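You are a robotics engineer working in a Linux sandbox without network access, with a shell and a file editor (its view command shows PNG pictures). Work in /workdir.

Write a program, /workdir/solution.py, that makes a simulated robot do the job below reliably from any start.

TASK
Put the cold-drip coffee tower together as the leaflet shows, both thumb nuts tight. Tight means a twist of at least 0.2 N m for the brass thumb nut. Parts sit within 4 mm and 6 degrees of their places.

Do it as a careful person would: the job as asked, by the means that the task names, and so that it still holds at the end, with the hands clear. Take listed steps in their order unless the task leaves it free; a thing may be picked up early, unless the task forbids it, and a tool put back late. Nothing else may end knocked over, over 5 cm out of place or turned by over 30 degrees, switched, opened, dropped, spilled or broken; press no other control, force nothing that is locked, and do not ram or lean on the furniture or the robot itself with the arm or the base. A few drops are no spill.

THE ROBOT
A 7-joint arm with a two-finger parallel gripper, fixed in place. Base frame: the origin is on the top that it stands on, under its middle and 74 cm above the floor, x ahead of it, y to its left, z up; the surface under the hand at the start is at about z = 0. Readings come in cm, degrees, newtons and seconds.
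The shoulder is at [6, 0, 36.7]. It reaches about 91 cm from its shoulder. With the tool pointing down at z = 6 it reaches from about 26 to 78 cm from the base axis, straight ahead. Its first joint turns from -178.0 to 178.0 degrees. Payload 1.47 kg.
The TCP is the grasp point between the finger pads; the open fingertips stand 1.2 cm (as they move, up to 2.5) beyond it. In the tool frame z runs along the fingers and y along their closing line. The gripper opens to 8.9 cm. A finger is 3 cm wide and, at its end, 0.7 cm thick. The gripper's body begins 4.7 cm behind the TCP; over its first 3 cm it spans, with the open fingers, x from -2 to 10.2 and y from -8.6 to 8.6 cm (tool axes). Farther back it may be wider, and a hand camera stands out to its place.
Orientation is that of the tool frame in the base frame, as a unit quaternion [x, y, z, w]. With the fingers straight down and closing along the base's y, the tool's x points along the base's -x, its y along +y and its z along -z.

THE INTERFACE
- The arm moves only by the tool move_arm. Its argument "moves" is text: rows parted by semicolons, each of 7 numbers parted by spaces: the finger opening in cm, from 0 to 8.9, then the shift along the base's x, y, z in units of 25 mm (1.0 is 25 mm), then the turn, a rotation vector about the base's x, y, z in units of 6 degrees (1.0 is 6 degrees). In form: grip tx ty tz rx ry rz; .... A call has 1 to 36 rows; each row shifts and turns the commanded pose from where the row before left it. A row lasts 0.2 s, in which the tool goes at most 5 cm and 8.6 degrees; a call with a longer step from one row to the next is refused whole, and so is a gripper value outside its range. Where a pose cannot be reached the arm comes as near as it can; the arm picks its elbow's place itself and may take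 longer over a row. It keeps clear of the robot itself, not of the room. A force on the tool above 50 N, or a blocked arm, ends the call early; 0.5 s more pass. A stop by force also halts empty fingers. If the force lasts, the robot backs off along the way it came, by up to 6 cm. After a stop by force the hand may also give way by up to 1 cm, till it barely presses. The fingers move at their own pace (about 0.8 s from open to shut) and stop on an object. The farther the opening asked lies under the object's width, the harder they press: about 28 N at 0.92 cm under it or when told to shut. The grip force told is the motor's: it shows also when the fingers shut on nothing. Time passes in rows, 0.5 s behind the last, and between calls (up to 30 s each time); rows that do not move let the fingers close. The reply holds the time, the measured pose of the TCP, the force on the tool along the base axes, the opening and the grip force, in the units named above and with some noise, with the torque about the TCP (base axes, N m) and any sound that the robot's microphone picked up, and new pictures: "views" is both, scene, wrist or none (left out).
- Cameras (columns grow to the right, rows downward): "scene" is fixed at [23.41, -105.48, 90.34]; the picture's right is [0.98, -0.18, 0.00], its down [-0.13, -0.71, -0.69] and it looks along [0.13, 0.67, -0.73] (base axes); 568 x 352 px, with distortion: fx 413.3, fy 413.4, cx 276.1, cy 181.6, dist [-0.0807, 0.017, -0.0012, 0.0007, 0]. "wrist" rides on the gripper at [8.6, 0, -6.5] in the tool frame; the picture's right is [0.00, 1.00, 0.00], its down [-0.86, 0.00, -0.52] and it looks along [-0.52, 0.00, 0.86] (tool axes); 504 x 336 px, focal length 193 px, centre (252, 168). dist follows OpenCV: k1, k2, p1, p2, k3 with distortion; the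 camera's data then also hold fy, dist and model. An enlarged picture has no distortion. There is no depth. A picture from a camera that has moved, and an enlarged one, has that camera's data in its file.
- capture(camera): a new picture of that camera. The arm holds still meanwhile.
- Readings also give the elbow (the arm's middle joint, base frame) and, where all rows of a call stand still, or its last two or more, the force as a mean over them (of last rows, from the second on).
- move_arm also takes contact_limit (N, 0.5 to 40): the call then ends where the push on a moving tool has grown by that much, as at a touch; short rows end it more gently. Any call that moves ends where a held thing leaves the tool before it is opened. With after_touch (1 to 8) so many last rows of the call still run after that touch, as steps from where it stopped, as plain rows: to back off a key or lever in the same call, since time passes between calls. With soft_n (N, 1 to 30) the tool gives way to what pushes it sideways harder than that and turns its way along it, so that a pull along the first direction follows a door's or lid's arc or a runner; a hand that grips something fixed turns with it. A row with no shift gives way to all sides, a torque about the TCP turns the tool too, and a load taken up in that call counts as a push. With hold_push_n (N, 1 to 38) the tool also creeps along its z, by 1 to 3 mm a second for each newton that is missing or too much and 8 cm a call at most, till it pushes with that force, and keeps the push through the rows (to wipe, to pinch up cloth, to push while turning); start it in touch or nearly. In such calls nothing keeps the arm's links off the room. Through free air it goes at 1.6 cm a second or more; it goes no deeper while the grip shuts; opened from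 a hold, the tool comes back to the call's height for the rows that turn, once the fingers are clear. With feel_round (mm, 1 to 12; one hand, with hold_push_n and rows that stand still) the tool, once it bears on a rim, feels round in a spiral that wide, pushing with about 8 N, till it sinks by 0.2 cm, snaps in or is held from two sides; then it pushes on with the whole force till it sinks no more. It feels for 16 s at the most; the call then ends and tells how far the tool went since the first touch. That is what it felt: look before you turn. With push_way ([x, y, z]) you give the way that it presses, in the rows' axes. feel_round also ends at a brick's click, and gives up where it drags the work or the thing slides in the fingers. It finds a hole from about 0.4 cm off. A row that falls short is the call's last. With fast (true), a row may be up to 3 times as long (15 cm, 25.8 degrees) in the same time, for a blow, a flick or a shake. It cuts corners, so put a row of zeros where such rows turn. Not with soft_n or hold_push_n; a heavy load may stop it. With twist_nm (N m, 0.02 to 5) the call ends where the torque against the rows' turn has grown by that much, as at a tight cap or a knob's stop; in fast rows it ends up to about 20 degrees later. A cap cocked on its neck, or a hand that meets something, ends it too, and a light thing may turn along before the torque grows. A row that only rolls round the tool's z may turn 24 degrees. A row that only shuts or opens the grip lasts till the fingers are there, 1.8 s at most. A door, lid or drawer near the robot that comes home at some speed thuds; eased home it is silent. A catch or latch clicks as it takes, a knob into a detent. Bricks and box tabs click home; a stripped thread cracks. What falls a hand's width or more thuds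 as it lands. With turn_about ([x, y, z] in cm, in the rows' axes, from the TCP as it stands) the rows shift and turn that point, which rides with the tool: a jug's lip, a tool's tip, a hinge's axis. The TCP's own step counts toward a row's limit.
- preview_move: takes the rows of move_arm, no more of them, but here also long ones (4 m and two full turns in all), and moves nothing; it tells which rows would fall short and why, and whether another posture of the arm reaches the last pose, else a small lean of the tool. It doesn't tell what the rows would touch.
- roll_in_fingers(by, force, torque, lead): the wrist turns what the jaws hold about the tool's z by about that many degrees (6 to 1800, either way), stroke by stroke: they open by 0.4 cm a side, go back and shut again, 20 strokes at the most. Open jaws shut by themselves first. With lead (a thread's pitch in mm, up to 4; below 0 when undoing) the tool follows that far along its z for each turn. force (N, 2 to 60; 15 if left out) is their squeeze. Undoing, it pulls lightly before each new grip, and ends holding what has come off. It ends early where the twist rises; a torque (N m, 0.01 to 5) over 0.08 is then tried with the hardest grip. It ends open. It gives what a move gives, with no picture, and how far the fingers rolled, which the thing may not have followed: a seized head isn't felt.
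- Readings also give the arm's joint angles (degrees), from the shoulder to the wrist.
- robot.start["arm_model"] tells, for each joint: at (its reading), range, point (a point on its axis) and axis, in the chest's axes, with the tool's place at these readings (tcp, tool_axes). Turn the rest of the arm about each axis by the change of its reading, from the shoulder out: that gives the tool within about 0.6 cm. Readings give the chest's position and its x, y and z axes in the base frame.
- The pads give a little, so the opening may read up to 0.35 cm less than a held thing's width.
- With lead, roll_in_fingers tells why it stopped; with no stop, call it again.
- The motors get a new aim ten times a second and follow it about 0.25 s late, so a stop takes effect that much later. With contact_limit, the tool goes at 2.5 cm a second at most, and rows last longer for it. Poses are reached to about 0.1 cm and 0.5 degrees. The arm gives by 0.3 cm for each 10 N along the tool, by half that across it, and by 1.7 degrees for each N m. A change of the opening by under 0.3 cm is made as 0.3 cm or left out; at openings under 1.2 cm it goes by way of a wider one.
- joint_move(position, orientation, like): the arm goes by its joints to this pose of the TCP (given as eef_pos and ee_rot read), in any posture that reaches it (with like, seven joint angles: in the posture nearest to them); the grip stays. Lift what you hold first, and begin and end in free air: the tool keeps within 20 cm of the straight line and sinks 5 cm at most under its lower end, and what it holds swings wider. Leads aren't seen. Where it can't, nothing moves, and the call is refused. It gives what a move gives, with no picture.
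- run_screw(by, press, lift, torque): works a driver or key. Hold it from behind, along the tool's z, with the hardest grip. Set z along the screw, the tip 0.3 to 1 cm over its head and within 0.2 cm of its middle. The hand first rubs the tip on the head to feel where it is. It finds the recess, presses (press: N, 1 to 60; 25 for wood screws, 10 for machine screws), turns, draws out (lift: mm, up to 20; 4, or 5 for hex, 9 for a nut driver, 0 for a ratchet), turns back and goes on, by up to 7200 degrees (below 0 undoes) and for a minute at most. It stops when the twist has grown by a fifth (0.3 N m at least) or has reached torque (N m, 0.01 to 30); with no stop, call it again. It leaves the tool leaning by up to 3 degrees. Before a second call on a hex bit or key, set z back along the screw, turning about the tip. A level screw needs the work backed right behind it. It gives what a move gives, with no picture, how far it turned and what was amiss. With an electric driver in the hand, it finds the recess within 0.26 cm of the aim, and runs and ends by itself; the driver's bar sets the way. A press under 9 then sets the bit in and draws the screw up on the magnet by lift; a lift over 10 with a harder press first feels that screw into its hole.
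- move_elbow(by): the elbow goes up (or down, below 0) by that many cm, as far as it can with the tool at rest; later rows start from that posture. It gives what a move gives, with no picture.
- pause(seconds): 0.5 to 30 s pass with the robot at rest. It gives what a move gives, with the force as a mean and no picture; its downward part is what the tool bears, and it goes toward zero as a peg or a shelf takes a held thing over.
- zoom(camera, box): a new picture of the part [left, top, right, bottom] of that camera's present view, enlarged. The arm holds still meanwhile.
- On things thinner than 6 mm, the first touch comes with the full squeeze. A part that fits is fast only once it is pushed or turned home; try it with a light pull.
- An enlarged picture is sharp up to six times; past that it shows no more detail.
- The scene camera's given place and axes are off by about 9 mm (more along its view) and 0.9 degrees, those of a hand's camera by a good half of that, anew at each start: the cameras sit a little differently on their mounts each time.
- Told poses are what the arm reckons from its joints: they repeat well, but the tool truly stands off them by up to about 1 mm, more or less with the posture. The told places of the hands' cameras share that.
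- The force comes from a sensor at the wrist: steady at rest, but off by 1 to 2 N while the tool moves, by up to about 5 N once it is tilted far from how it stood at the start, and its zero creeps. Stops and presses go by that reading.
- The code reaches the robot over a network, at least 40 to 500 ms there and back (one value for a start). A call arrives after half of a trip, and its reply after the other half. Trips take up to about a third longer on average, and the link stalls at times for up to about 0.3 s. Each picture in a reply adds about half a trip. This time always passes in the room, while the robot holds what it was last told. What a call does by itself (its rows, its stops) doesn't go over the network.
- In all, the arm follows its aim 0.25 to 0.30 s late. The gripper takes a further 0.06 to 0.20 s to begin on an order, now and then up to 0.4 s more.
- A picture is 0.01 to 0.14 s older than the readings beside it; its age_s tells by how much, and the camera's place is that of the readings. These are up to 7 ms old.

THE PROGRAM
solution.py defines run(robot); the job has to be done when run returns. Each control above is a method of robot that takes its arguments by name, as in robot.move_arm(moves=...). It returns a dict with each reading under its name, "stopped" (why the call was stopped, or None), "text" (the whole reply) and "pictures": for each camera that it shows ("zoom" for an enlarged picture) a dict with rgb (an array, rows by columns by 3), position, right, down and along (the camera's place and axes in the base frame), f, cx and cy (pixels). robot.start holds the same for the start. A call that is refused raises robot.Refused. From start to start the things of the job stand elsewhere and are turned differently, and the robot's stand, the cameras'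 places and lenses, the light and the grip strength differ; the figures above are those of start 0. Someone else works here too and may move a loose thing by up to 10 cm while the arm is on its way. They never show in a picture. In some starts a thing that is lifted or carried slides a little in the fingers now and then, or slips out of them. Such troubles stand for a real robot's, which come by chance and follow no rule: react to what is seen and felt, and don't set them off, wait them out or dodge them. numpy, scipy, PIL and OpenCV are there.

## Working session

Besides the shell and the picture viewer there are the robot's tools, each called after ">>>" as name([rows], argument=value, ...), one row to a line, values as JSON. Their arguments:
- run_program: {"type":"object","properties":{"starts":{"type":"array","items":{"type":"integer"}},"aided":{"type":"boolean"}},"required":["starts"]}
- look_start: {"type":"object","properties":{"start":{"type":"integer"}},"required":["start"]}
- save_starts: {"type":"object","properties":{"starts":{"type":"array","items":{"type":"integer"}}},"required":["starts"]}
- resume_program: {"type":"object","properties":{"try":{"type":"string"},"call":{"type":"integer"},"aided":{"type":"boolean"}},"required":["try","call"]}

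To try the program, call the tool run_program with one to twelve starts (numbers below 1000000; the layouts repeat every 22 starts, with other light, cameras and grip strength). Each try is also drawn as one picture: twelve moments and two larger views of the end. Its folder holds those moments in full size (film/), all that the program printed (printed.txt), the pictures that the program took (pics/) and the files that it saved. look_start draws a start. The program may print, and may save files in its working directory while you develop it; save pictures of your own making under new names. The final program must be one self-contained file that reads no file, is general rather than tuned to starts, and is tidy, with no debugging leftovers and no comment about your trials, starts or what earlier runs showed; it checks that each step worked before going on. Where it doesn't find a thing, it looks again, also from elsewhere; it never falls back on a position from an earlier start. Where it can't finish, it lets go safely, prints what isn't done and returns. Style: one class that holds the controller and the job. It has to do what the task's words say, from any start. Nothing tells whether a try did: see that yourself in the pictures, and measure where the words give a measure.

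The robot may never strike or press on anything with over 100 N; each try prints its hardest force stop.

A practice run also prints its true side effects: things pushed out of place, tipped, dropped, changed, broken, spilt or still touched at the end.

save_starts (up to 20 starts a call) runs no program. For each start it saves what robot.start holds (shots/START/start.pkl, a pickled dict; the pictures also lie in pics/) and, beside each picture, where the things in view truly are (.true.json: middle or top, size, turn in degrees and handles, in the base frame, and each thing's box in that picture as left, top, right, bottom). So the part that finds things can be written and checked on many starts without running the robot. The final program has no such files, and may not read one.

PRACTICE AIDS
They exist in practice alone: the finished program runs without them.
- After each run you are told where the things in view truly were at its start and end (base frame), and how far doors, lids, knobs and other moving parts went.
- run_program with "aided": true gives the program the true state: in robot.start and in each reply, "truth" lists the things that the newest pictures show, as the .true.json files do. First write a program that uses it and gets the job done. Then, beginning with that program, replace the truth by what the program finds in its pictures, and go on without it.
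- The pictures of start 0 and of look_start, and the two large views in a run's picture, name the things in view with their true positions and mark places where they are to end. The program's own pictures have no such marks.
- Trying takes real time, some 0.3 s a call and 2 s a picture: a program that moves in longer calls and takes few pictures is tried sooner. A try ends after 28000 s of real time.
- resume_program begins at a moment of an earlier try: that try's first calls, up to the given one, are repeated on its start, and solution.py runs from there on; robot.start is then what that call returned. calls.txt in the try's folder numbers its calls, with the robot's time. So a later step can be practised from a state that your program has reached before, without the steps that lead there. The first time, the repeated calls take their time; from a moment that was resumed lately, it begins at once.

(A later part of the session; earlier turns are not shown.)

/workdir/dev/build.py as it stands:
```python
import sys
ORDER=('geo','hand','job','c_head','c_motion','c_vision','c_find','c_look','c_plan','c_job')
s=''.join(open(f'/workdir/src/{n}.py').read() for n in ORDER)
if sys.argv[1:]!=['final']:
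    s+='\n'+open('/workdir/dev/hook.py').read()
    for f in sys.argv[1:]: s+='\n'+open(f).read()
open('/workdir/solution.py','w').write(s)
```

```bash
cd /workdir && python3 dev/build.py && wc -l src/*.py solution.py && ls runs | tail -20 && cat dev/sum.sh
```

```text
   143 src/c_find.py
    22 src/c_head.py
   271 src/c_job.py
   209 src/c_look.py
   184 src/c_motion.py
    64 src/c_plan.py
   115 src/c_vision.py
   240 src/geo.py
   161 src/hand.py
   143 src/job.py
  1656 solution.py
  3208 total
024_start7
024_start9
025_start0
026_start0
026_start10
026_start11
026_start13
026_start15
026_start16
026_start17
026_start18
026_start19
026_start4
026_start5
026_start8
027_start0
027_start13
028_start18
028_start19
028_start6
#!/bin/bash
# sum.sh RUN [from-pattern]: the log without routine lines
for d in /workdir/runs/$1*; do echo "## $(basename $d)"; sed -n "/${2:-.}/,\$p" $d/log.txt | grep -v "^    \|Traceback\|^$" | sed -e 's/ -\?0\.00/ 0/g; s/^\[\([0-9]*\) [0-9]*s\]/\1/; s/move_arm stopped in //; s/===== /=/' | awk '{ if ($2 ~ /^=/ || $2=="roll") { printf "%s%s", ($2=="roll" ? $3 ($5=="True"?"T":"") : $1 $2 ($3=="t"?"":$3)), " "; nl=1 } else { if (nl) printf "\n"; nl=0; if ($2==last && ++rep>2) next; if ($2!=last) rep=0; last=$2; print substr($0,1,'${W:-130}') } }' | head -${N:-45}; done
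```

```bash
cd /workdir && cat src/geo.py src/job.py
```

```text
import contextlib
import functools
import itertools
from types import SimpleNamespace as Record

import cv2
import numpy as np
from scipy import ndimage
from scipy.spatial import ConvexHull, cKDTree
from scipy.spatial.transform import Rotation

# Lengths are in cm and angles in degrees. A pose is a 4 x 4 matrix.
EX, EY, EZ = np.eye(3)


def shape(solids, rims=(), walls=(), frames=(), glass=(), under=((), ())):
    """A part in its own frame: origin under its middle, z up, x along it.

    solids and glass: (x, z0, z1, half length or radius, half width or 0 for a cylinder)
    rims: circles (x, z, radius); walls: sides of cylinders or cones (x, z0, z1, radius[, top radius]);
    frames: level rectangles (z, half length, half width); under: the rims and walls that show once it has fallen over
    """
    return Record(opaque=list(solids), solids=list(solids) + list(glass), rims=list(rims), walls=list(walls),
                  frames=list(frames), under=under, height=max(s[2] for s in list(solids) + list(glass)))


def shelf(end_hole):
    return shape([(0, 0, 1.4, 8.7, 2.8)], [(0, 1.39, 1.85)] + [(x, 1.39, end_hole) for x in POSTS],
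                 frames=[(1.38, 8.7, 2.79), (0, 8.7, 2.79)])


def vessel(radius, top):
    return shape([(0, 0, 2.6, 1.7, 0)], [(0, top, radius), (0, top, radius - 0.22), (0, 2.75, radius), (0, 2.96, 1.19)],
                 [(0, 2.8, top, radius)], glass=[(0, 2.6, top + 0.13, radius, 0)],
                 under=([(0, 0.03, 1.68), (0, 0, 1.19)], [(0, 0.1, 2.5, 1.7)]))


POSTS = (-6.8, 6.8)
POST_STEPS = ((2.3, 11.4, 0.95), (11.4, 21.4, 0.63), (21.4, 24.2, 0.39))
SHAPES = {
    "stand": shape([(0, 0, 0.4, 9.8, 6.1), (0, 0.4, 2.3, 9.5, 5.8)]
                   + [(x, *step, 0) for x in POSTS for step in POST_STEPS],
                   [(0, 2.77, 3.47), (0, 2.71, 3.19)]
                   + [(x, z, r) for x in POSTS for z, r in ((11.38, 0.95), (21.38, 0.61), (24.17, 0.3))],
                   [(x, *step) for x in POSTS for step in POST_STEPS]),
    "beaker": shape([], [(0, 6.66, 2.9), (0, 6.66, 2.68), (0, 0.24, 2.9), (0, 0.6, 2.66)], [(0, 0.3, 6.6, 2.9)],
                    glass=[(0, 0, 6.8, 2.9, 0)]),
    "dark shelf": shelf(0.72),
    "cup": vessel(2.5, 7.28),
    "filter": shape([(0, 0, 0.26, 2.05, 0), (0, 0.26, 4.6, 0.25, 0), (0, 4.6, 6.0, 0.7, 0)],
                    [(0, 0.26, 2.04), (0, 5.85, 0.69), (0, 4.64, 0.7)], [(0, 0.3, 4.6, 0.25), (0, 4.7, 5.8, 0.7)],
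                    under=([(0, 0, 2.04)], [])),
    "pale shelf": shelf(0.46),
    "nut": shape([(0, 0, 0.45, 0.9, 0), (0, 0.45, 1.6, 1.35, 0)], [(0, 1.6, 0.43), (0, 1.48, 1.32), (0, 0.53, 1.34)],
                 under=([(0, 0, 0.89), (0, 0, 0.43)], [(0, 0.5, 1.5, 1.35), (0, 0, 0.45, 0.9)])),
    "tank": vessel(2.9, 9.06),
    "lid": shape([(0, 0, 0.7, 2.55, 0), (0, 0.7, 1.9, 2.9, 0)],
                 [(0, 1.78, 2.9), (0, 0.68, 2.9), (0, 1.88, 0.54), (0, 1.72, 0.4)], [(0, 0.7, 1.8, 2.9)],
                 under=([(0, 0.03, 2.53), (0, 0, 0.4)], [])),
    "valve": shape([(0, 0.8, 7.1, 0.23, 0), (0, 7.1, 8.7, 1.1, 0), (0, 0, 0.8, 0.06, 0)],
                   [(0, 0.02, 0.06), (0, 7.14, 1.08), (0, 8.64, 1.08)],
                   [(0, 0, 0.8, 0.06, 0.23), (0, 0.8, 7.1, 0.23), (0, 7.1, 8.7, 1.09)]),
    "holder": shape([(0, 0, 4.0, 2.6, 2.6)], [(0, 3.97, 0.38)], frames=[(3.96, 2.6, 2.6), (0, 2.6, 2.6)]),
}


def rotation(vectors):
    """The rotation matrices for rotation vectors (..., 3)."""
    flat = Rotation.from_rotvec(np.radians(vectors).reshape(-1, 3)).as_matrix()
    return flat.reshape(np.shape(vectors) + (3,))


def turn(axis, degrees):
    """The pose that turns about an axis through the origin; degrees may be an array."""
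    return pose(np.zeros(3), rotation(np.multiply.outer(degrees, axis)))


def pose(position, axes=np.eye(3)):
    position = np.asarray(position, float)
    result = np.zeros(np.broadcast_shapes(position.shape[:-1], axes.shape[:-2]) + (4, 4))
    result[..., :3, :3], result[..., :3, 3], result[..., 3, 3] = axes, position, 1
    return result


def raised(frame, by):
    return pose(np.multiply.outer(by, EZ)) @ frame


def inverse(frame):
    return np.linalg.inv(frame)


def carry(frame, points):
    """Points (..., n, 3) taken from a frame's own axes into those that it is given in."""
    return np.asarray(points) @ np.swapaxes(frame[..., :3, :3], -1, -2) + frame[..., None, :3, 3]


def nudge(frame, twist):
    """A pose shifted by twist[:3] and turned about its own origin by the rotation vector twist[3:]."""
    return pose(frame[..., :3, 3] + twist[..., :3], rotation(twist[..., 3:]) @ frame[..., :3, :3])


def twist_between(first, second):
    """The twist by which nudge takes the first pose to the second."""
    shift, spin = (second - first)[..., :3, 3], second[..., :3, :3] @ np.swapaxes(first[..., :3, :3], -1, -2)
    spin = Rotation.from_matrix(spin.reshape(-1, 3, 3)).as_rotvec(degrees=True)
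    return np.concatenate([shift, spin.reshape(shift.shape)], axis=-1)


def unit(vectors):
    return vectors / (np.linalg.norm(vectors, axis=-1, keepdims=True) + 1e-12)


def circle(count):
    angle = np.linspace(0, 2 * np.pi, count, endpoint=False)
    return np.c_[np.cos(angle), np.sin(angle), 0 * angle]


def lack(value, wanted):
    return np.maximum(wanted - value, 0)


def depth_in(solid, points):
    """Signed distance from a solid of points given in its part's frame."""
    x, z0, z1, hx, hy = solid
    up = np.abs(points[..., 2] - (z0 + z1) / 2) - (z1 - z0) / 2
    if hy:
        sides = [np.abs(points[..., 0] - x) - hx, np.abs(points[..., 1]) - hy, up]
    else:
        sides = [np.hypot(points[..., 0] - x, points[..., 1]) - hx, up]
    return np.sqrt(sum(np.maximum(s, 0) ** 2 for s in sides)) + np.minimum(np.maximum.reduce(sides), 0)


def hidden_by(solid, points, eye, grow):
    """Whether the solid lies between each point and the eye, all given in its part's frame."""
    x, z0, z1, hx, hy = solid
    start, way = points - [x, 0, (z0 + z1) / 2], eye - points + 1e-9
    half = np.array([hx, hy or hx, (z1 - z0) / 2]) + grow
    near, far = np.sort([(-half - start) / way, (half - start) / way], axis=0)
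    enter, leave = np.maximum(near.max(axis=1), 0), np.minimum(far.min(axis=1), 1)
    if not hy:
        a, b = (way[:, :2] ** 2).sum(axis=1), (start * way)[:, :2].sum(axis=1)
        root = np.sqrt(np.maximum(b * b - a * ((start[:, :2] ** 2).sum(axis=1) - half[0] ** 2), 0))
        enter, leave = np.maximum(enter, (-b - root) / a), np.minimum(leave, (-b + root) / a)
    return leave > enter


def tilt_of(place):
    return np.degrees(np.arccos(np.clip(place[2, 2], -1, 1)))


def outline(model, place, eye, spacing):
    """Points along the edges of a part at a place as seen from the eye, and the edges' directions there."""
    points, ways, eye = [], [], carry(inverse(place), [eye])[0]
    more_rims, more_walls = model.under if tilt_of(place) > 45 else ((), ())

    def line(a, b):
        count = max(int(np.linalg.norm(np.subtract(b, a)) / spacing), 3)
        points.append(np.linspace(a, b, count + 2)[1:-1])
        ways.append(np.tile(unit(np.subtract(b, a)), (count, 1)))

    for x, z, radius in [*model.rims, *more_rims]:
        ring = circle(max(int(2 * np.pi * radius / spacing), 16))
        points.append([x, 0, z] + radius * ring)
        ways.append(np.cross(EZ, ring))
    for x, z0, z1, *radii in [*model.walls, *more_walls]:
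        off = np.hypot(eye[0] - x, eye[1])
        if off > 2 * radii[0]:
            for side in (-1, 1):
                angle = np.arctan2(eye[1], eye[0] - x) + side * np.arccos(radii[0] / off)
                out = np.array([np.cos(angle), np.sin(angle), 0])
                line([x, 0, z0] + radii[0] * out, [x, 0, z1] + radii[-1] * out)
    for z, hx, hy in model.frames:
        corners = [(hx, hy, z), (-hx, hy, z), (-hx, -hy, z), (hx, -hy, z)]
        for a, b in zip(corners, corners[1:] + corners[:1]):
            line(a, b)
    return carry(place, np.concatenate(points)), np.concatenate(ways) @ place[:3, :3].T


def skin(solids, spacing):
    """Points on the tops and sides of solids."""
    points = []
    for x, z0, z1, hx, hy in solids:
        if hy:
            xs, ys = np.meshgrid(*(np.linspace(-h, h, int(2 * h / spacing) + 2) for h in (hx, hy)))
            top = np.c_[xs.ravel(), ys.ravel()]
            rim = top[(np.abs(top) == [hx, hy]).any(axis=1)]
        else:
            rings = [r * circle(int(6.3 * r / spacing) + 3)[:, :2] for r in np.arange(hx, 0, -spacing)]
            top, rim = np.concatenate(rings), rings[0]
        points.append(np.c_[top, np.full(len(top), z1)] + x * EX)
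        points += [np.c_[rim, np.full(len(rim), z)] + x * EX for z in np.arange(z0, z1 - 0.2, 1.5 * spacing)]
    return np.concatenate(points)


def sample(image, pixels):
    """The image read between its pixels; zero outside of it."""
    flat = (pixels.reshape(-1, pixels.shape[-2], 2) - 0.5).astype(np.float32)
    values = [cv2.remap(image, flat[i:i + 30000], None, cv2.INTER_LINEAR) for i in range(0, len(flat), 30000)]
    return np.concatenate(values).reshape(pixels.shape[:-1] + image.shape[2:])


def edge_field(image, blur, faint=1.5):
    """Edge directions as (cos, sin) of the doubled angle; the length nears 1 on any clear edge."""
    smooth = cv2.GaussianBlur(image, (0, 0), blur)
    gx, gy = (cv2.Sobel(smooth, -1, dx, 1 - dx, scale=blur / 8) for dx in (1, 0))
    energy = (gx * gx + gy * gy).mean(axis=2)
    level = energy + 0.5 * cv2.GaussianBlur(energy, (0, 0), 2 * blur) + faint ** 2
    return 1.3 * np.dstack([(gx * gx - gy * gy).mean(axis=2), 2 * (gx * gy).mean(axis=2)]) / level[..., None]


def edge_peaks(image, pixels, normals, reach, length):
    """Across each edge point: the offsets at which the image has an edge of that length, and how clear each is."""
    offsets = np.arange(-reach - 3, reach + 3.1, 0.5)
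    across = pixels[:, None] + offsets[:, None] * normals[:, None]
    along = (normals[:, ::-1] * [1, -1])[:, None]
    profile = np.mean([sample(image, across + step * along) for step in np.linspace(-0.5, 0.5, 5) * length], axis=0)
    slope = 2 * np.sqrt((ndimage.gaussian_filter1d(profile, 1.6, axis=1, order=1) ** 2).mean(axis=2)) + 1e-6
    before, here, after = slope[:, 5:-7], slope[:, 6:-6], slope[:, 7:-5]
    peak = (here > before) & (here >= after)
    exact = offsets[6:-6] + peak * 0.25 * (before - after) / np.minimum(before - 2 * here + after, -1e-6)
    rival = ndimage.maximum_filter1d(slope, 13, axis=1)[:, 6:-6]
    return exact, peak * here ** 2 / (here ** 2 + 2.5 ** 2) * here / rival


def highest(image, count):
    """Rows and columns of an image's highest peaks."""
    peaks = np.argwhere(image == ndimage.maximum_filter(image, 9))
    return peaks[np.argsort(-image[tuple(peaks.T)])[:count]]


def shape_of(name):
    return SHAPES[name.rstrip(" 12")]


def grid(*spans):
    """All sums of multiples of the vectors in spans, each given as (vector, reach, step)."""
    ranges = [np.outer(np.arange(-round(reach / step), round(reach / step) + 1) * step, vector)
              for vector, reach, step in spans]
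    return np.array([sum(parts) for parts in itertools.product(*ranges)])
TINT_AXES = np.array([[0, 1, 0], [1, -1, 0], [0, -1, 1]]).T  # from colours to green, red less green, blue less green


def kind(tint, period=0, width=0, low=0, band=(0, 0), offsets=(0,), entry=0, drop=0, thread=0, tilts=(0,)):
    """How a part looks and is handled.

    tint: its colour against the table; period: the turn after which it looks the same, 0 if round;
    width: between the pads; low: the pads' lowest point; band: the heights by which they hold it;
    offsets: where along it they may do so; entry: how far over its seat it first meets the tower;
    drop: how far over its seat it is let go, where the hand has no room farther down;
    thread: how far over its seat it stays till it is screwed down;
    tilts: those at which it can rest on the table, the usual one first
    """
    return Record(tint=np.array(tint), period=period, width=width, low=low, band=band, offsets=offsets,
                  entry=entry, drop=drop, thread=thread, tilts=tilts)


ALONG_SHELF = (0, -1.3, 1.3, -2.65, 2.65, -4.5, 4.5, -6.5, 6.5)
KINDS = {
    "stand": kind((-0.3, 0.2, -0.1), 180),
    "beaker": kind((0.2, -0.14, 0.06), 0, 5.8, 3.8, (3.8, 6.8), entry=0.4, tilts=(0, 90)),
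    "dark shelf": kind((-0.37, 0.23, -0.13), 180, 5.6, 0.25, (0, 1.4), ALONG_SHELF, 12.8, 1.0),
    "cup": kind((-0.37, 0.35, -0.55), 0, 5.0, 4.4, (4.4, 7.4), entry=2.6, tilts=(0, 73, 90, 180)),
    "filter": kind((0.37, -0.05, 0.04), 0, 1.4, 4.75, (4.5, 6.0), entry=4.5, tilts=(0, 103)),
    "pale shelf": kind((0.47, 0.13, -0.12), 180, 5.6, 0.25, (0, 1.4), ALONG_SHELF, 2.8),
    "nut": kind((0.15, 0.17, -0.62), 0, 2.7, 0.35, (0.45, 1.6), entry=1.4, drop=0.8, thread=0.8, tilts=(0, 90, 180)),
    "tank": kind((-0.3, -0.4, 0.38), 0, 5.8, 6.0, (6.0, 9.2), entry=2.6, tilts=(0, 90, 180)),
    "lid": kind((-0.33, 0.22, -0.11), 0, 5.8, 0.8, (0.7, 1.9), entry=0.7, tilts=(0, 90, 180)),
    "valve": kind((-0.3, 0.15, -0.47), entry=7.1, drop=2.2, tilts=(82.5,)),
    "holder": kind((0.55, 0.12, -0.11), 90),
}
LEAD = 1.25  # of the studs' thread, in mm
KNOB = 7.9  # from the valve's tip to the middle of its knob
# The lying valve is held by its knob or its needle: cost, width, the pads' lowest point, band, distance from the tip.
VALVE_HOLDS = [(cost, width, low, (0.9, 1.3) if width > 1 else (0.3, 0.8), along) for cost, width, low, along in (
    (0, 2.2, 0.2, 8), (3, 2.2, 0.55, 8), (2, 2.2, 0.2, 8.5), (4, 2.2, 0.2, 9), (6, 0.46, 0.15, 5), (8, 0.46, 0.15, 3))]
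# The leaflet's order: each part, what it goes onto, and its seat there.
STEPS = {
    "beaker": ("stand", (0, 0, 2.4)),
    "dark shelf": ("stand", (0, 0, 11.4)),
    "cup": ("dark shelf", (0, 0, -1.2)),
    "filter": ("cup", (0, 0, 3.0)),
    "pale shelf": ("stand", (0, 0, 21.4)),
    "nut 1": ("stand", (POSTS[0], 0, 22.8)),
    "nut 2": ("stand", (POSTS[1], 0, 22.8)),
    "tank": ("pale shelf", (0, 0, -1.2)),
    "lid": ("tank", (0, 0, 8.5)),
    "valve": ("lid", (0, 0, -5.2)),
}
# Where the hand looks from, in polar terms, with bearings counted from the spot that the scene camera aims at.
AHEAD = [(38, -14, 38, 0, -10, 0), (45, 0, 38, 0, -10, 0), (38, 14, 38, 0, -10, 0), (71, 12, 38, 0, -31, 0),
         (64, 4, 38, 0, -31, 0), (71, -4, 38, 0, -31, 0), (64, -12, 38, 0, -31, 0)]
ASIDE = [(64, 24, 38, 0, -31, 0), (45, 28, 38, 0, -10, 0), (38, 42, 38, 0, -10, 0), (45, 56, 38, 0, -10, 0),
         (36, 68, 38, 0, -10, 0), (31, 84, 38, 0, 0, 0), (40, 90, 38, 0, -10, 0), (31, 106, 38, 0, 0, 0)]
AGAIN = [(76, 5, 38, 0, -40, 0), (60, 9, 38, 0, 0, 90), (36, 20, 38, 0, 0, -60), (55, 35, 38, 0, 0, 60),
         (50, 60, 38, 0, 0, 60), (45, 78, 38, 0, 0, 0), (42, 110, 38, 0, 0, 0), (31, 128, 38, 0, 0, 0)]
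OWN_BODY = np.concatenate([skin([(0, 7, 10, 13.6, 17.3)], 1.3) + 4.2 * EY,
                           skin([(0, 0, 7, 11, 0), (6, 10, 28, 6.3, 0), (6, 28, 44, 10, 0)], 2.5),
                           skin([(0, 10, 70, 2.5, 0)], 2.5) + MAST])


def kind_of(name):
    return KINDS[name.rstrip(" 12")]


def turns_of(name):
    """The turns about a part's own axis that leave it as it is."""
    return turn(EZ, np.arange(0, 360, kind_of(name).period or 12))


def rises_of(name):
    """Heights over its seat through which a part is lowered."""
    part = kind_of(name)
    return np.unique([part.drop, *np.arange(part.drop, part.entry, 3), part.entry + 2])


def pinch(width, low, band, pitch):
    """The tool's pose, leaning by pitch, whose pads reach down to low and bear evenly on a band of heights at x = 0."""
    frame = turn(EY, pitch) @ DOWN
    pad = carry(frame, grid((EX, 1.6, 0.1), (EZ, 1.9, 0.1)) + (fingertip(width) - 1.9) * EZ)
    rise = low - pad[:, 2].min()
    return pose([-pad[(pad[:, 2] + rise >= band[0]) & (pad[:, 2] + rise <= band[1]), 0].mean(), 0, rise]) @ frame


@functools.cache
def resting(name, tilt):
    """The pose of a tilted part that just touches the table."""
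    return raised(turn(EY, tilt), -carry(turn(EY, tilt), skin(shape_of(name).solids, 0.15))[:, 2].min())


def rest_of(name, place):
    return min(kind_of(name).tilts, key=lambda tilt: abs(tilt - tilt_of(place)))


def other_rests(name, place):
    """Poses that are easily taken for that of a part on the table: turned end for end, or lying at another tilt."""
    tilt, middle = rest_of(name, place), pose(shape_of(name).height / 2 * EZ)
    ground = place @ inverse(resting(name, tilt))
    rests = [ground @ turn(EZ, facing) @ resting(name, other) for other in kind_of(name).tilts
             for facing in ((0, 180) if other % 180 else (0,))
             if bool(other % 180) == bool(tilt % 180) and (other, facing) != (tilt, 0)]
    return [pose(((place - rest) @ middle)[:3, 3] * [1, 1, 0]) @ rest for rest in rests]


def holds_on(name, tilt):
    """Where a part that rests at a tilt can be held: cost, width, the pads' lowest point, band, place along the table."""
    part, (_, bottom, top, _, _) = kind_of(name), shape_of(name).solids[-1]
    if name == "valve":
        return VALVE_HOLDS
    if tilt == 0:
        return [(offset ** 2 / 15, part.width, part.low, part.band, offset) for offset in part.offsets]
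    if tilt == 180:
        return [(0, part.width, max(top - bottom - 2.6, 0.2), (0, top - bottom), 0)]
    middles = carry(resting(name, tilt), np.outer(np.unique([max(top - 1.8, (bottom + top) / 2), (bottom + top) / 2]), EZ))
    return [(cost + abs(x - middles[-1, 0]) / 2, part.width, max(z - under, 0.2), (z - 0.2, z + 0.2), x)
            for x, _, z in middles for cost, under in ((0, 1.3), (2, 0.7))]


@functools.cache
def grips_for(name, tilt):
    """Ways to hold a resting part, the plainest first: what each costs, its width, and the tool's pose in the part's frame."""
    grips, body = [], skin(shape_of(name).solids, 0.5)
    for (cost, width, low, band, along), pitch in itertools.product(holds_on(name, tilt), range(-60, 41, 10)):
        facings = {180: ((pitch + 40) / 25) ** 2, 0: 3 + abs(pitch) / 20} if tilt % 180 else {0: abs(pitch) / 20 + (pitch > 0)}
        for facing, awkward in facings.items():
            tool = inverse(resting(name, tilt)) @ pose(along * EX) @ turn(EZ, facing) @ pinch(width, low, band, pitch)
            if min(depth_in(solid, carry(inverse(tool), body)).min() for solid in HAND_SOLIDS) > 0.3:
                grips.append(Record(cost=cost + awkward, width=width, pose=tool))
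    return sorted(grips, key=lambda grip: grip.cost)


def releases_of(name):
    """Poses over the table in which a part may be let go, the most upright and the lowest first.

    A flat part that is let go on a slant drops onto its foot.
    """
    tilts = {*kind_of(name).tilts, *((35, 55, 70) if 180 in kind_of(name).tilts and shape_of(name).height < 2 else ())}
    choices = sorted(itertools.product(tilts, (0.3, 1, 2, 3)), key=lambda choice: choice[0] / 30 + choice[1])
    return [raised(resting(name, tilt), height) for tilt, height in choices]


class Trouble(Exception):
    """A step did not go as it should."""
```

```bash
cd /workdir && cat src/c_head.py src/c_vision.py src/c_find.py
```

```text
class TowerBuilder:
    """Puts the cold-drip tower together, seeing with the hand camera and feeling with the wrist."""

    def __init__(self, robot):
        self.robot, self.reading = robot, robot.start
        self.aim, self.grip = self.tool, OPEN  # what the arm and the fingers were last told
        self.lens = LENS  # the camera's pose in the tool frame
        self.parts = {}  # the pose of each part that is not in the hand
        self.held = self.in_hand = None  # the name of the part in the hand, and its pose in the tool frame
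        self.seated = None  # that pose as it was when the part was gripped, or after it last slid
        self.width = 0  # of the part in the hand, between the pads
        self.clutter = np.zeros((0, 3))  # points on things that are no part of the job
        self.yard = None  # the edges of the area in which the parts lay
        self.corner = None  # where the map of the table begins
        self.lost = None  # where a part that is missing was last
        self.fallen = set()  # the parts that may have fallen over
        self.missed = []  # places at which a part was looked for in vain
        self.failed = []  # grasps that did not work
        self.lookouts = []  # the stations from which the table was surveyed
        self.done = []

    # ---- measuring parts in the hand camera's pictures

    def as_view(self, picture):
        axes = Rotation.from_matrix(np.c_[picture["right"], picture["down"], picture["along"]]).as_matrix()
        return Record(image=picture["rgb"].astype(np.float32), tool=pose(picture["position"], axes) @ inverse(LENS),
                      f=picture["f"], centre=np.array([picture["cx"], picture["cy"]]), fields={},
                      size=np.array(picture["rgb"].shape[1::-1]), opening=self.reading["gripper_width"], held=self.load)

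    def foresee(self, tool):
        """The view, without its image, that the camera would have with the hand at a pose."""
        return Record(tool=tool, f=WIDE_F, centre=WIDE_SIZE / 2, size=WIDE_SIZE, opening=self.reading["gripper_width"],
                      held=self.load)

    def eye(self, view):
        return (view.tool @ self.lens)[:3, 3]

    def project(self, view, points):
        local = carry(inverse(view.tool @ self.lens), points)
        return view.centre + view.f * local[..., :2] / np.maximum(local[..., 2:], 0.5)

    def pixels_per_cm(self, view, point):
        return view.f / max(carry(inverse(view.tool @ self.lens), [point])[0, 2], 1.0)

    def shown(self, view, points, name=None, place=None):
        """Which of the points, on the named part at that place, lie in the picture with nothing before them."""
        blockers = [(finger_solids(view.opening), view.tool @ ACROSS, 0.12), (HAND_SOLIDS[:1], view.tool, 0.12)]
        if name:
            blockers.append((shape_of(name).opaque, place, -0.04))
        if view.held and view.held[0] != name:
            blockers.append((shape_of(view.held[0]).solids, view.tool @ view.held[1], 0.25))
        blockers += [(shape_of(other).opaque, at, -0.04) for other, at in self.parts.items()
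                     if other != name and np.linalg.norm((at[:3, 3] - points[0])[:2]) < 25]
        pixels, lifted = self.project(view, points), points + 0.2 * unit(self.eye(view) - points)
        free = ((pixels > 3) & (pixels < view.size - 3)).all(axis=1)
        for solids, frame, grow in blockers:
            local = carry(inverse(frame), np.vstack([lifted[free], self.eye(view)]))
            hidden = np.zeros(len(local) - 1, bool)
            for solid in solids:
                hidden |= hidden_by(solid, local[:-1], local[-1], grow)
            free[free] = ~hidden
        return free

    def edges(self, name, place, view, spacing):
        """A part's edge points that a view shows: in the room, in the picture, and their normals there."""
        points, ways = outline(shape_of(name), place, self.eye(view), spacing)
        keep = self.shown(view, points, name, place)
        points, ways = points[keep], ways[keep]
        pixels = self.project(view, points)
        tangent = unit(self.project(view, points + 0.01 * ways) - pixels)
        return points, pixels, tangent[:, ::-1] * [1, -1]

    def search(self, name, places, shifts, views, step):
        """Of all places, each moved by every shift: the one whose edges match the views best."""
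        best = (-np.inf, places[0])
        for place in places:
            total, count = np.zeros(len(shifts)), 10
            for view in views:
                points, _, normals = self.edges(name, place, view, 0.6)
                if len(points):
                    blur = max(0.8, round(1.2 * step * self.pixels_per_cm(view, places[0][:3, 3])) / 2)
                    if blur not in view.fields:
                        view.fields[blur] = edge_field(view.image, blur)
                    field = sample(view.fields[blur], self.project(view, points + shifts[:, None]))
                    doubled = np.c_[normals[:, 0] ** 2 - normals[:, 1] ** 2, 2 * normals.prod(axis=1)]
                    total, count = total + np.einsum("snk,nk->s", field, doubled), count + len(points)
            if total.max() / count > best[0]:
                best = (total.max() / count, pose(shifts[total.argmax()]) @ place)
        return best[1]

    def refine(self, name, start, views, freedom, with_lens=False, slack=(0.12, 0.06, 0.03), hold=0.0):
        """Slide a part along the twists in freedom till its edges lie on those in the views.

        Gives the place and the share of its edges that were found. With with_lens, the camera's seat
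        on the hand is fitted along with it. hold: so many edge points' worth of pull back to the start.
        """
        place, gone = start, np.zeros(len(freedom) + 6 * with_lens)
        arms = skin(shape_of(name).solids, 1.5) @ start[:3, :3].T
        moves = freedom[:, None, :3] + np.radians(np.cross(freedom[:, None, 3:], arms))
        levers = np.r_[np.linalg.norm(moves, axis=2).mean(axis=1), np.zeros(6 * with_lens)]
        for width in slack:
            terms = []
            for view in views:
                points, pixels, normals = self.edges(name, place, view, 0.2)
                if len(points) < 8:
                    continue
                scale = view.f / carry(inverse(view.tool @ self.lens), points)[:, 2]
                spread = np.maximum(width * scale, 0.6)
                offsets, clear = edge_peaks(view.image, pixels, normals, np.ceil(2.5 * spread.max()),
                                            max(3, 0.22 * np.median(scale)))
                pull = np.stack([((self.project(view, points + 0.01 * axis) - pixels) * normals).sum(axis=1) / 0.01
                                 for axis in np.eye(3)], axis=1)
                slopes = np.c_[pull, np.radians(np.cross(points - place[:3, 3], pull))] @ freedom.T
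                if with_lens:
                    axes = view.tool[:3, :3]
                    slopes = np.c_[slopes, -pull @ axes, -np.radians(np.cross(points - self.eye(view), pull)) @ axes]
                terms.append((slopes / spread[:, None], offsets / spread[:, None], clear))
            if not terms:
                return place, 0.0
            change, stiffness = 0 * gone, hold * (levers / width) ** 2
            for _ in range(8):
                normal, push, found = np.diag(0.05 + stiffness), -stiffness * gone, []
                for slopes, offsets, clear in terms:
                    votes = clear * np.exp(-0.5 * (offsets - (slopes @ change)[:, None]) ** 2)
                    mass = votes.sum(axis=1)
                    weight = mass / (mass + 0.15)
                    normal = normal + slopes.T @ (slopes * weight[:, None])
                    push = push + slopes.T @ (weight * (votes * offsets).sum(axis=1) / (mass + 1e-9))
                    found.append(votes.max(axis=1))
                change = np.linalg.solve(normal, push)
            place, gone = nudge(place, change[:len(freedom)] @ freedom), gone + change
            if with_lens:
                self.lens = nudge(self.lens, change[len(freedom):])
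        found = np.concatenate(found)
        return place, float(np.minimum(2 * found, 1).sum() / (len(found) + 5))

    # ---- finding things on the table

    def flatten(self, view, image, z):
        """A view's image laid on the level plane at height z, in the map's cells, and which cells it covers."""
        covered = np.ones(image.shape[:2], np.float32)
        for x, z0, z1, hx, hy in finger_solids(view.opening):
            corners = list(itertools.product((x - hx - 0.2, x + hx + 0.2), (-hy - 0.3, hy + 0.3), (z0, z1 + 0.3)))
            if z1 > -3:
                pixels = self.project(view, carry(view.tool @ ACROSS, corners))
                cv2.fillConvexPoly(covered, cv2.convexHull(pixels.astype(np.int32)), 0)
        camera = np.array([[view.f, 0, view.centre[0] - 0.5], [0, view.f, view.centre[1] - 0.5], [0, 0, 1]])
        cells = np.array([[CELL, 0, self.corner[0]], [0, CELL, self.corner[1]], [0, 0, z], [0, 0, 1]])
        warp = dict(M=camera @ inverse(view.tool @ self.lens)[:3] @ cells, dsize=(MAP_SIZE, MAP_SIZE),
                    flags=cv2.INTER_LINEAR | cv2.WARP_INVERSE_MAP)
        eye, (rows, columns) = self.eye(view), np.ogrid[:MAP_SIZE, :MAP_SIZE]
        near = np.hypot(self.corner[0] + CELL * columns - eye[0], self.corner[1] + CELL * rows - eye[1])
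        return (cv2.warpPerspective(image, borderMode=cv2.BORDER_REPLICATE, **warp),
                (cv2.warpPerspective(covered, **warp) > 0.99) & (near < 1.3 * (eye[2] - z)))

    def edge_map(self, views, z, maps):
        """The edges that the views agree on at height z; maps keeps those worked out before."""
        if z not in maps:
            flat = [self.flatten(view, view.image, z) for view in views]
            maps[z] = (sum(edge_field(image, 0.8, 2.5) * covered[..., None] for image, covered in flat)
                       / sum((covered for _, covered in flat), 0.7)[..., None]).astype(np.float32)
        return maps[z]

    def spots(self, name, rest, yaws, views, maps):
        """Where on the table the level edges of a resting part match best."""
        points, ways = outline(shape_of(name), rest, 1000 * EZ, 0.2)
        keep = (np.abs(ways[:, 2]) < 0.8) & (points[:, 2] < 10)
        points, ways, levels = points[keep], ways[keep], np.round(points[keep, 2] / 0.7) * 0.7
        half = int(np.linalg.norm(points[:, :2], axis=1).max() / CELL) + 2
        scores = np.zeros((len(yaws), MAP_SIZE, MAP_SIZE), np.float32)
        for score, yaw in zip(scores, yaws):
            cells = np.round(carry(turn(EZ, yaw), points)[:, 1::-1] / CELL).astype(int) + half
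            doubled = 2 * (np.arctan2(ways[:, 1], ways[:, 0]) + np.radians(yaw + 90))
            for z in np.unique(levels):
                for channel, weights in enumerate((np.cos(doubled), np.sin(doubled))):
                    kernel = np.zeros((2 * half + 1, 2 * half + 1), np.float32)
                    np.add.at(kernel, tuple(cells[levels == z].T), weights[levels == z] / len(points))
                    score += cv2.filter2D(self.edge_map(views, z, maps)[..., channel], -1, kernel)
        return [pose([*(self.corner + CELL * np.array([column, row])), 0])
                @ turn(EZ, yaws[scores[:, row, column].argmax()]) @ rest for row, column in highest(scores.max(axis=0), 8)]

    def tint(self, name, place, views):
        """A part's colour against the grey table round it: lightness, red over green, blue over green (logs)."""
        model = shape_of(name)
        points = carry(place, skin(model.solids, 0.7) * [0.7, 0.7, 1])
        reach = np.linalg.norm((points - points.mean(axis=0))[:, :2], axis=1).max() / 0.7
        around = np.concatenate([(reach + out) * circle(24) for out in (1, 2.5, 4)]) + points.mean(axis=0) * [1, 1, 0]
        tints = []
        for view in views:
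            inner, outer = points[self.shown(view, points, name, place)], around[self.shown(view, around)]
            if len(inner) > len(points) / 8 and len(outer) > 12:
                own, table = (np.log(sample(view.image, self.project(view, p)) + 5) @ TINT_AXES for p in (inner, outer))
                greyest = np.argsort(np.linalg.norm(table[:, 1:] - [-0.1, 0.03], axis=1))[:len(table) // 2]
                tints.append(np.median(own, axis=0) - np.median(table[greyest], axis=0))
        return np.median(tints, axis=0) if tints else np.full(3, 9.0)

    def valve_spots(self, views):
        """Places for the valve, lying or leaning, with its knob at a brass patch that no other part explains."""
        cells = self.corner + CELL * np.moveaxis(np.indices((MAP_SIZE, MAP_SIZE))[::-1], 0, -1)
        tints = [np.log(view.image + 5) @ TINT_AXES for view in views]
        brass = [np.clip(-t[..., 2] - 2 * np.abs(t[..., 1] - 0.12), 0, 0.3).astype(np.float32) for t in tints]
        for height in (1.1, 2.6, 4.1, 5.6):
            flat = [self.flatten(view, image, height) for view, image in zip(views, brass)]
            agreed = sum(image * covered for image, covered in flat) / sum((covered for _, covered in flat), 0.7)
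            agreed = cv2.GaussianBlur(agreed, (0, 0), 1.5) - cv2.GaussianBlur(agreed, (0, 0), 5)
            for name, at in self.parts.items():
                if name in ("stand", "cup", "nut 1", "nut 2"):
                    local = carry(inverse(at), np.dstack([cells, 0 * agreed + 1]))
                    agreed[depth_in(shape_of(name).solids[1], local * [1, 1, 2.7 if name == "cup" else 1]) < 0.7] = 0
            for peak in highest(agreed, 5 if height < 2 else 2):
                knob = pose([*cells[tuple(peak)], height])
                tilt = turn(EY, np.degrees(np.arccos((height - 0.15) / KNOB))) @ pose(-KNOB * EZ)
                nearest = sorted(views, key=lambda view: np.linalg.norm(self.eye(view) - knob[:3, 3]))[:5]
                yield self.search("valve", knob @ turn(EZ, np.arange(0, 360, 7.5)) @ tilt,
                                  grid((EX, 0.6, 0.3), (EY, 0.6, 0.3)), nearest, 0.3)

    def find(self, name, views, maps, tilts=(0,)):
        """Where the views show a loose part, resting at one of the tilts, or None."""
        part, best, found = kind_of(name), 0.49, None
        if name == "valve":
            places = self.valve_spots(views)
        else:
            places = [place for tilt in tilts for place in self.spots(
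                name, resting(name, tilt), np.arange(0, 360 if tilt % 180 else max(part.period, 1), 6), views, maps)]
        for place in places:
            place, share = self.refine(name, place, views, self.freedom(name, place), slack=(0.3, 0.12))
            taken = any(depth_in(solid, carry(inverse(at) @ place, [[0, 0, 0.6]]))[0] < 0.5
                        for other, at in self.parts.items() if name not in ("valve", "holder") and other != name
                        for solid in shape_of(other).solids)
            if share > best and not taken:
                odd = np.linalg.norm((self.tint(name, place, views) - part.tint) * [0.45, 1, 0.8])
                score = (share - 2 * lack(0.12 + 0.25 * np.linalg.norm(part.tint[1:]), odd)
                         - (lack(5, self.outside(place[:3, 3])) / 100 if name == "valve" else 0)
                         - 0.1 * (name not in self.fallen and rest_of(name, place) != part.tilts[0])
                         - 0.15 * any(np.linalg.norm((miss - place)[:3, 3]) < 2.5 for miss in self.missed))
                if score > best:
                    best, found = score, place
        return found

    def freedom(self, name, place):
        """The twists along which a part that rests on something is fitted."""
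        if name == "valve":
            return np.r_[np.eye(6)[:2], np.c_[np.zeros((2, 3)), place[:3, :2].T]]
        return LEVEL if kind_of(name).period or rest_of(name, place) % 180 else LEVEL[:2]

    def find_stand(self, views):
        """Find the stand by its ring and its posts, and fit the camera's seat on the hand to it."""
        lens = self.lens
        for spot in self.spots("stand", np.eye(4), [0], views, {}):
            nearest = sorted(views, key=lambda view: np.linalg.norm(self.eye(view) - spot[:3, 3]))[:4]
            place = self.search("stand", spot @ turn(EZ, np.arange(0, 180, 5)),
                                grid((EX, 1.2, 0.4), (EY, 1.2, 0.4)), nearest, 0.4)
            place, share = self.refine("stand", place, views, LEVEL, True, (0.6, 0.6, 0.3, 0.15, 0.08))
            if share > 0.65 and np.linalg.norm((self.lens - LENS)[:3, 3]) < 3:
                return place
            self.lens = lens
        return None

    def find_clutter(self, views):
        """Points on whatever else stands about: the heights at which the views agree on its pattern."""
        heights, agreement = np.arange(0, 30, 0.7), []
        greys = [view.image.mean(axis=2) for view in views]
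        for z in heights:
            total = squares = count = 0
            for view, grey in zip(views, greys):
                image, covered = self.flatten(view, grey, z)
                pattern = cv2.GaussianBlur(image, (0, 0), 0.7) - cv2.GaussianBlur(image, (0, 0), 2)
                pattern *= covered / np.sqrt(cv2.GaussianBlur(pattern ** 2, (0, 0), 2) + 2.5 ** 2)
                total, squares, count = total + pattern, squares + pattern ** 2, count + covered
            agreement.append(cv2.GaussianBlur((total ** 2 - squares) / (count * (count - 1) + 4), (0, 0), 2))
        height = heights[np.argmax(agreement, axis=0)]
        smooth = ndimage.maximum_filter(height, 3) - ndimage.minimum_filter(height, 3) < 3
        patches, _ = ndimage.label((np.max(agreement, axis=0) > 0.27) & smooth)
        keep = (patches > 0) & (np.bincount(patches.ravel())[patches] > 60) & (height > 2)
        rows, columns = 3 * np.argwhere(keep[::3, ::3]).T
        points = np.c_[self.corner + CELL * np.c_[columns, rows], height[rows, columns]]
        known = np.concatenate([self.obstacles(), OWN_BODY])
        return points[cKDTree(known[:, :2]).query(points[:, :2])[0] > 3.5]
```

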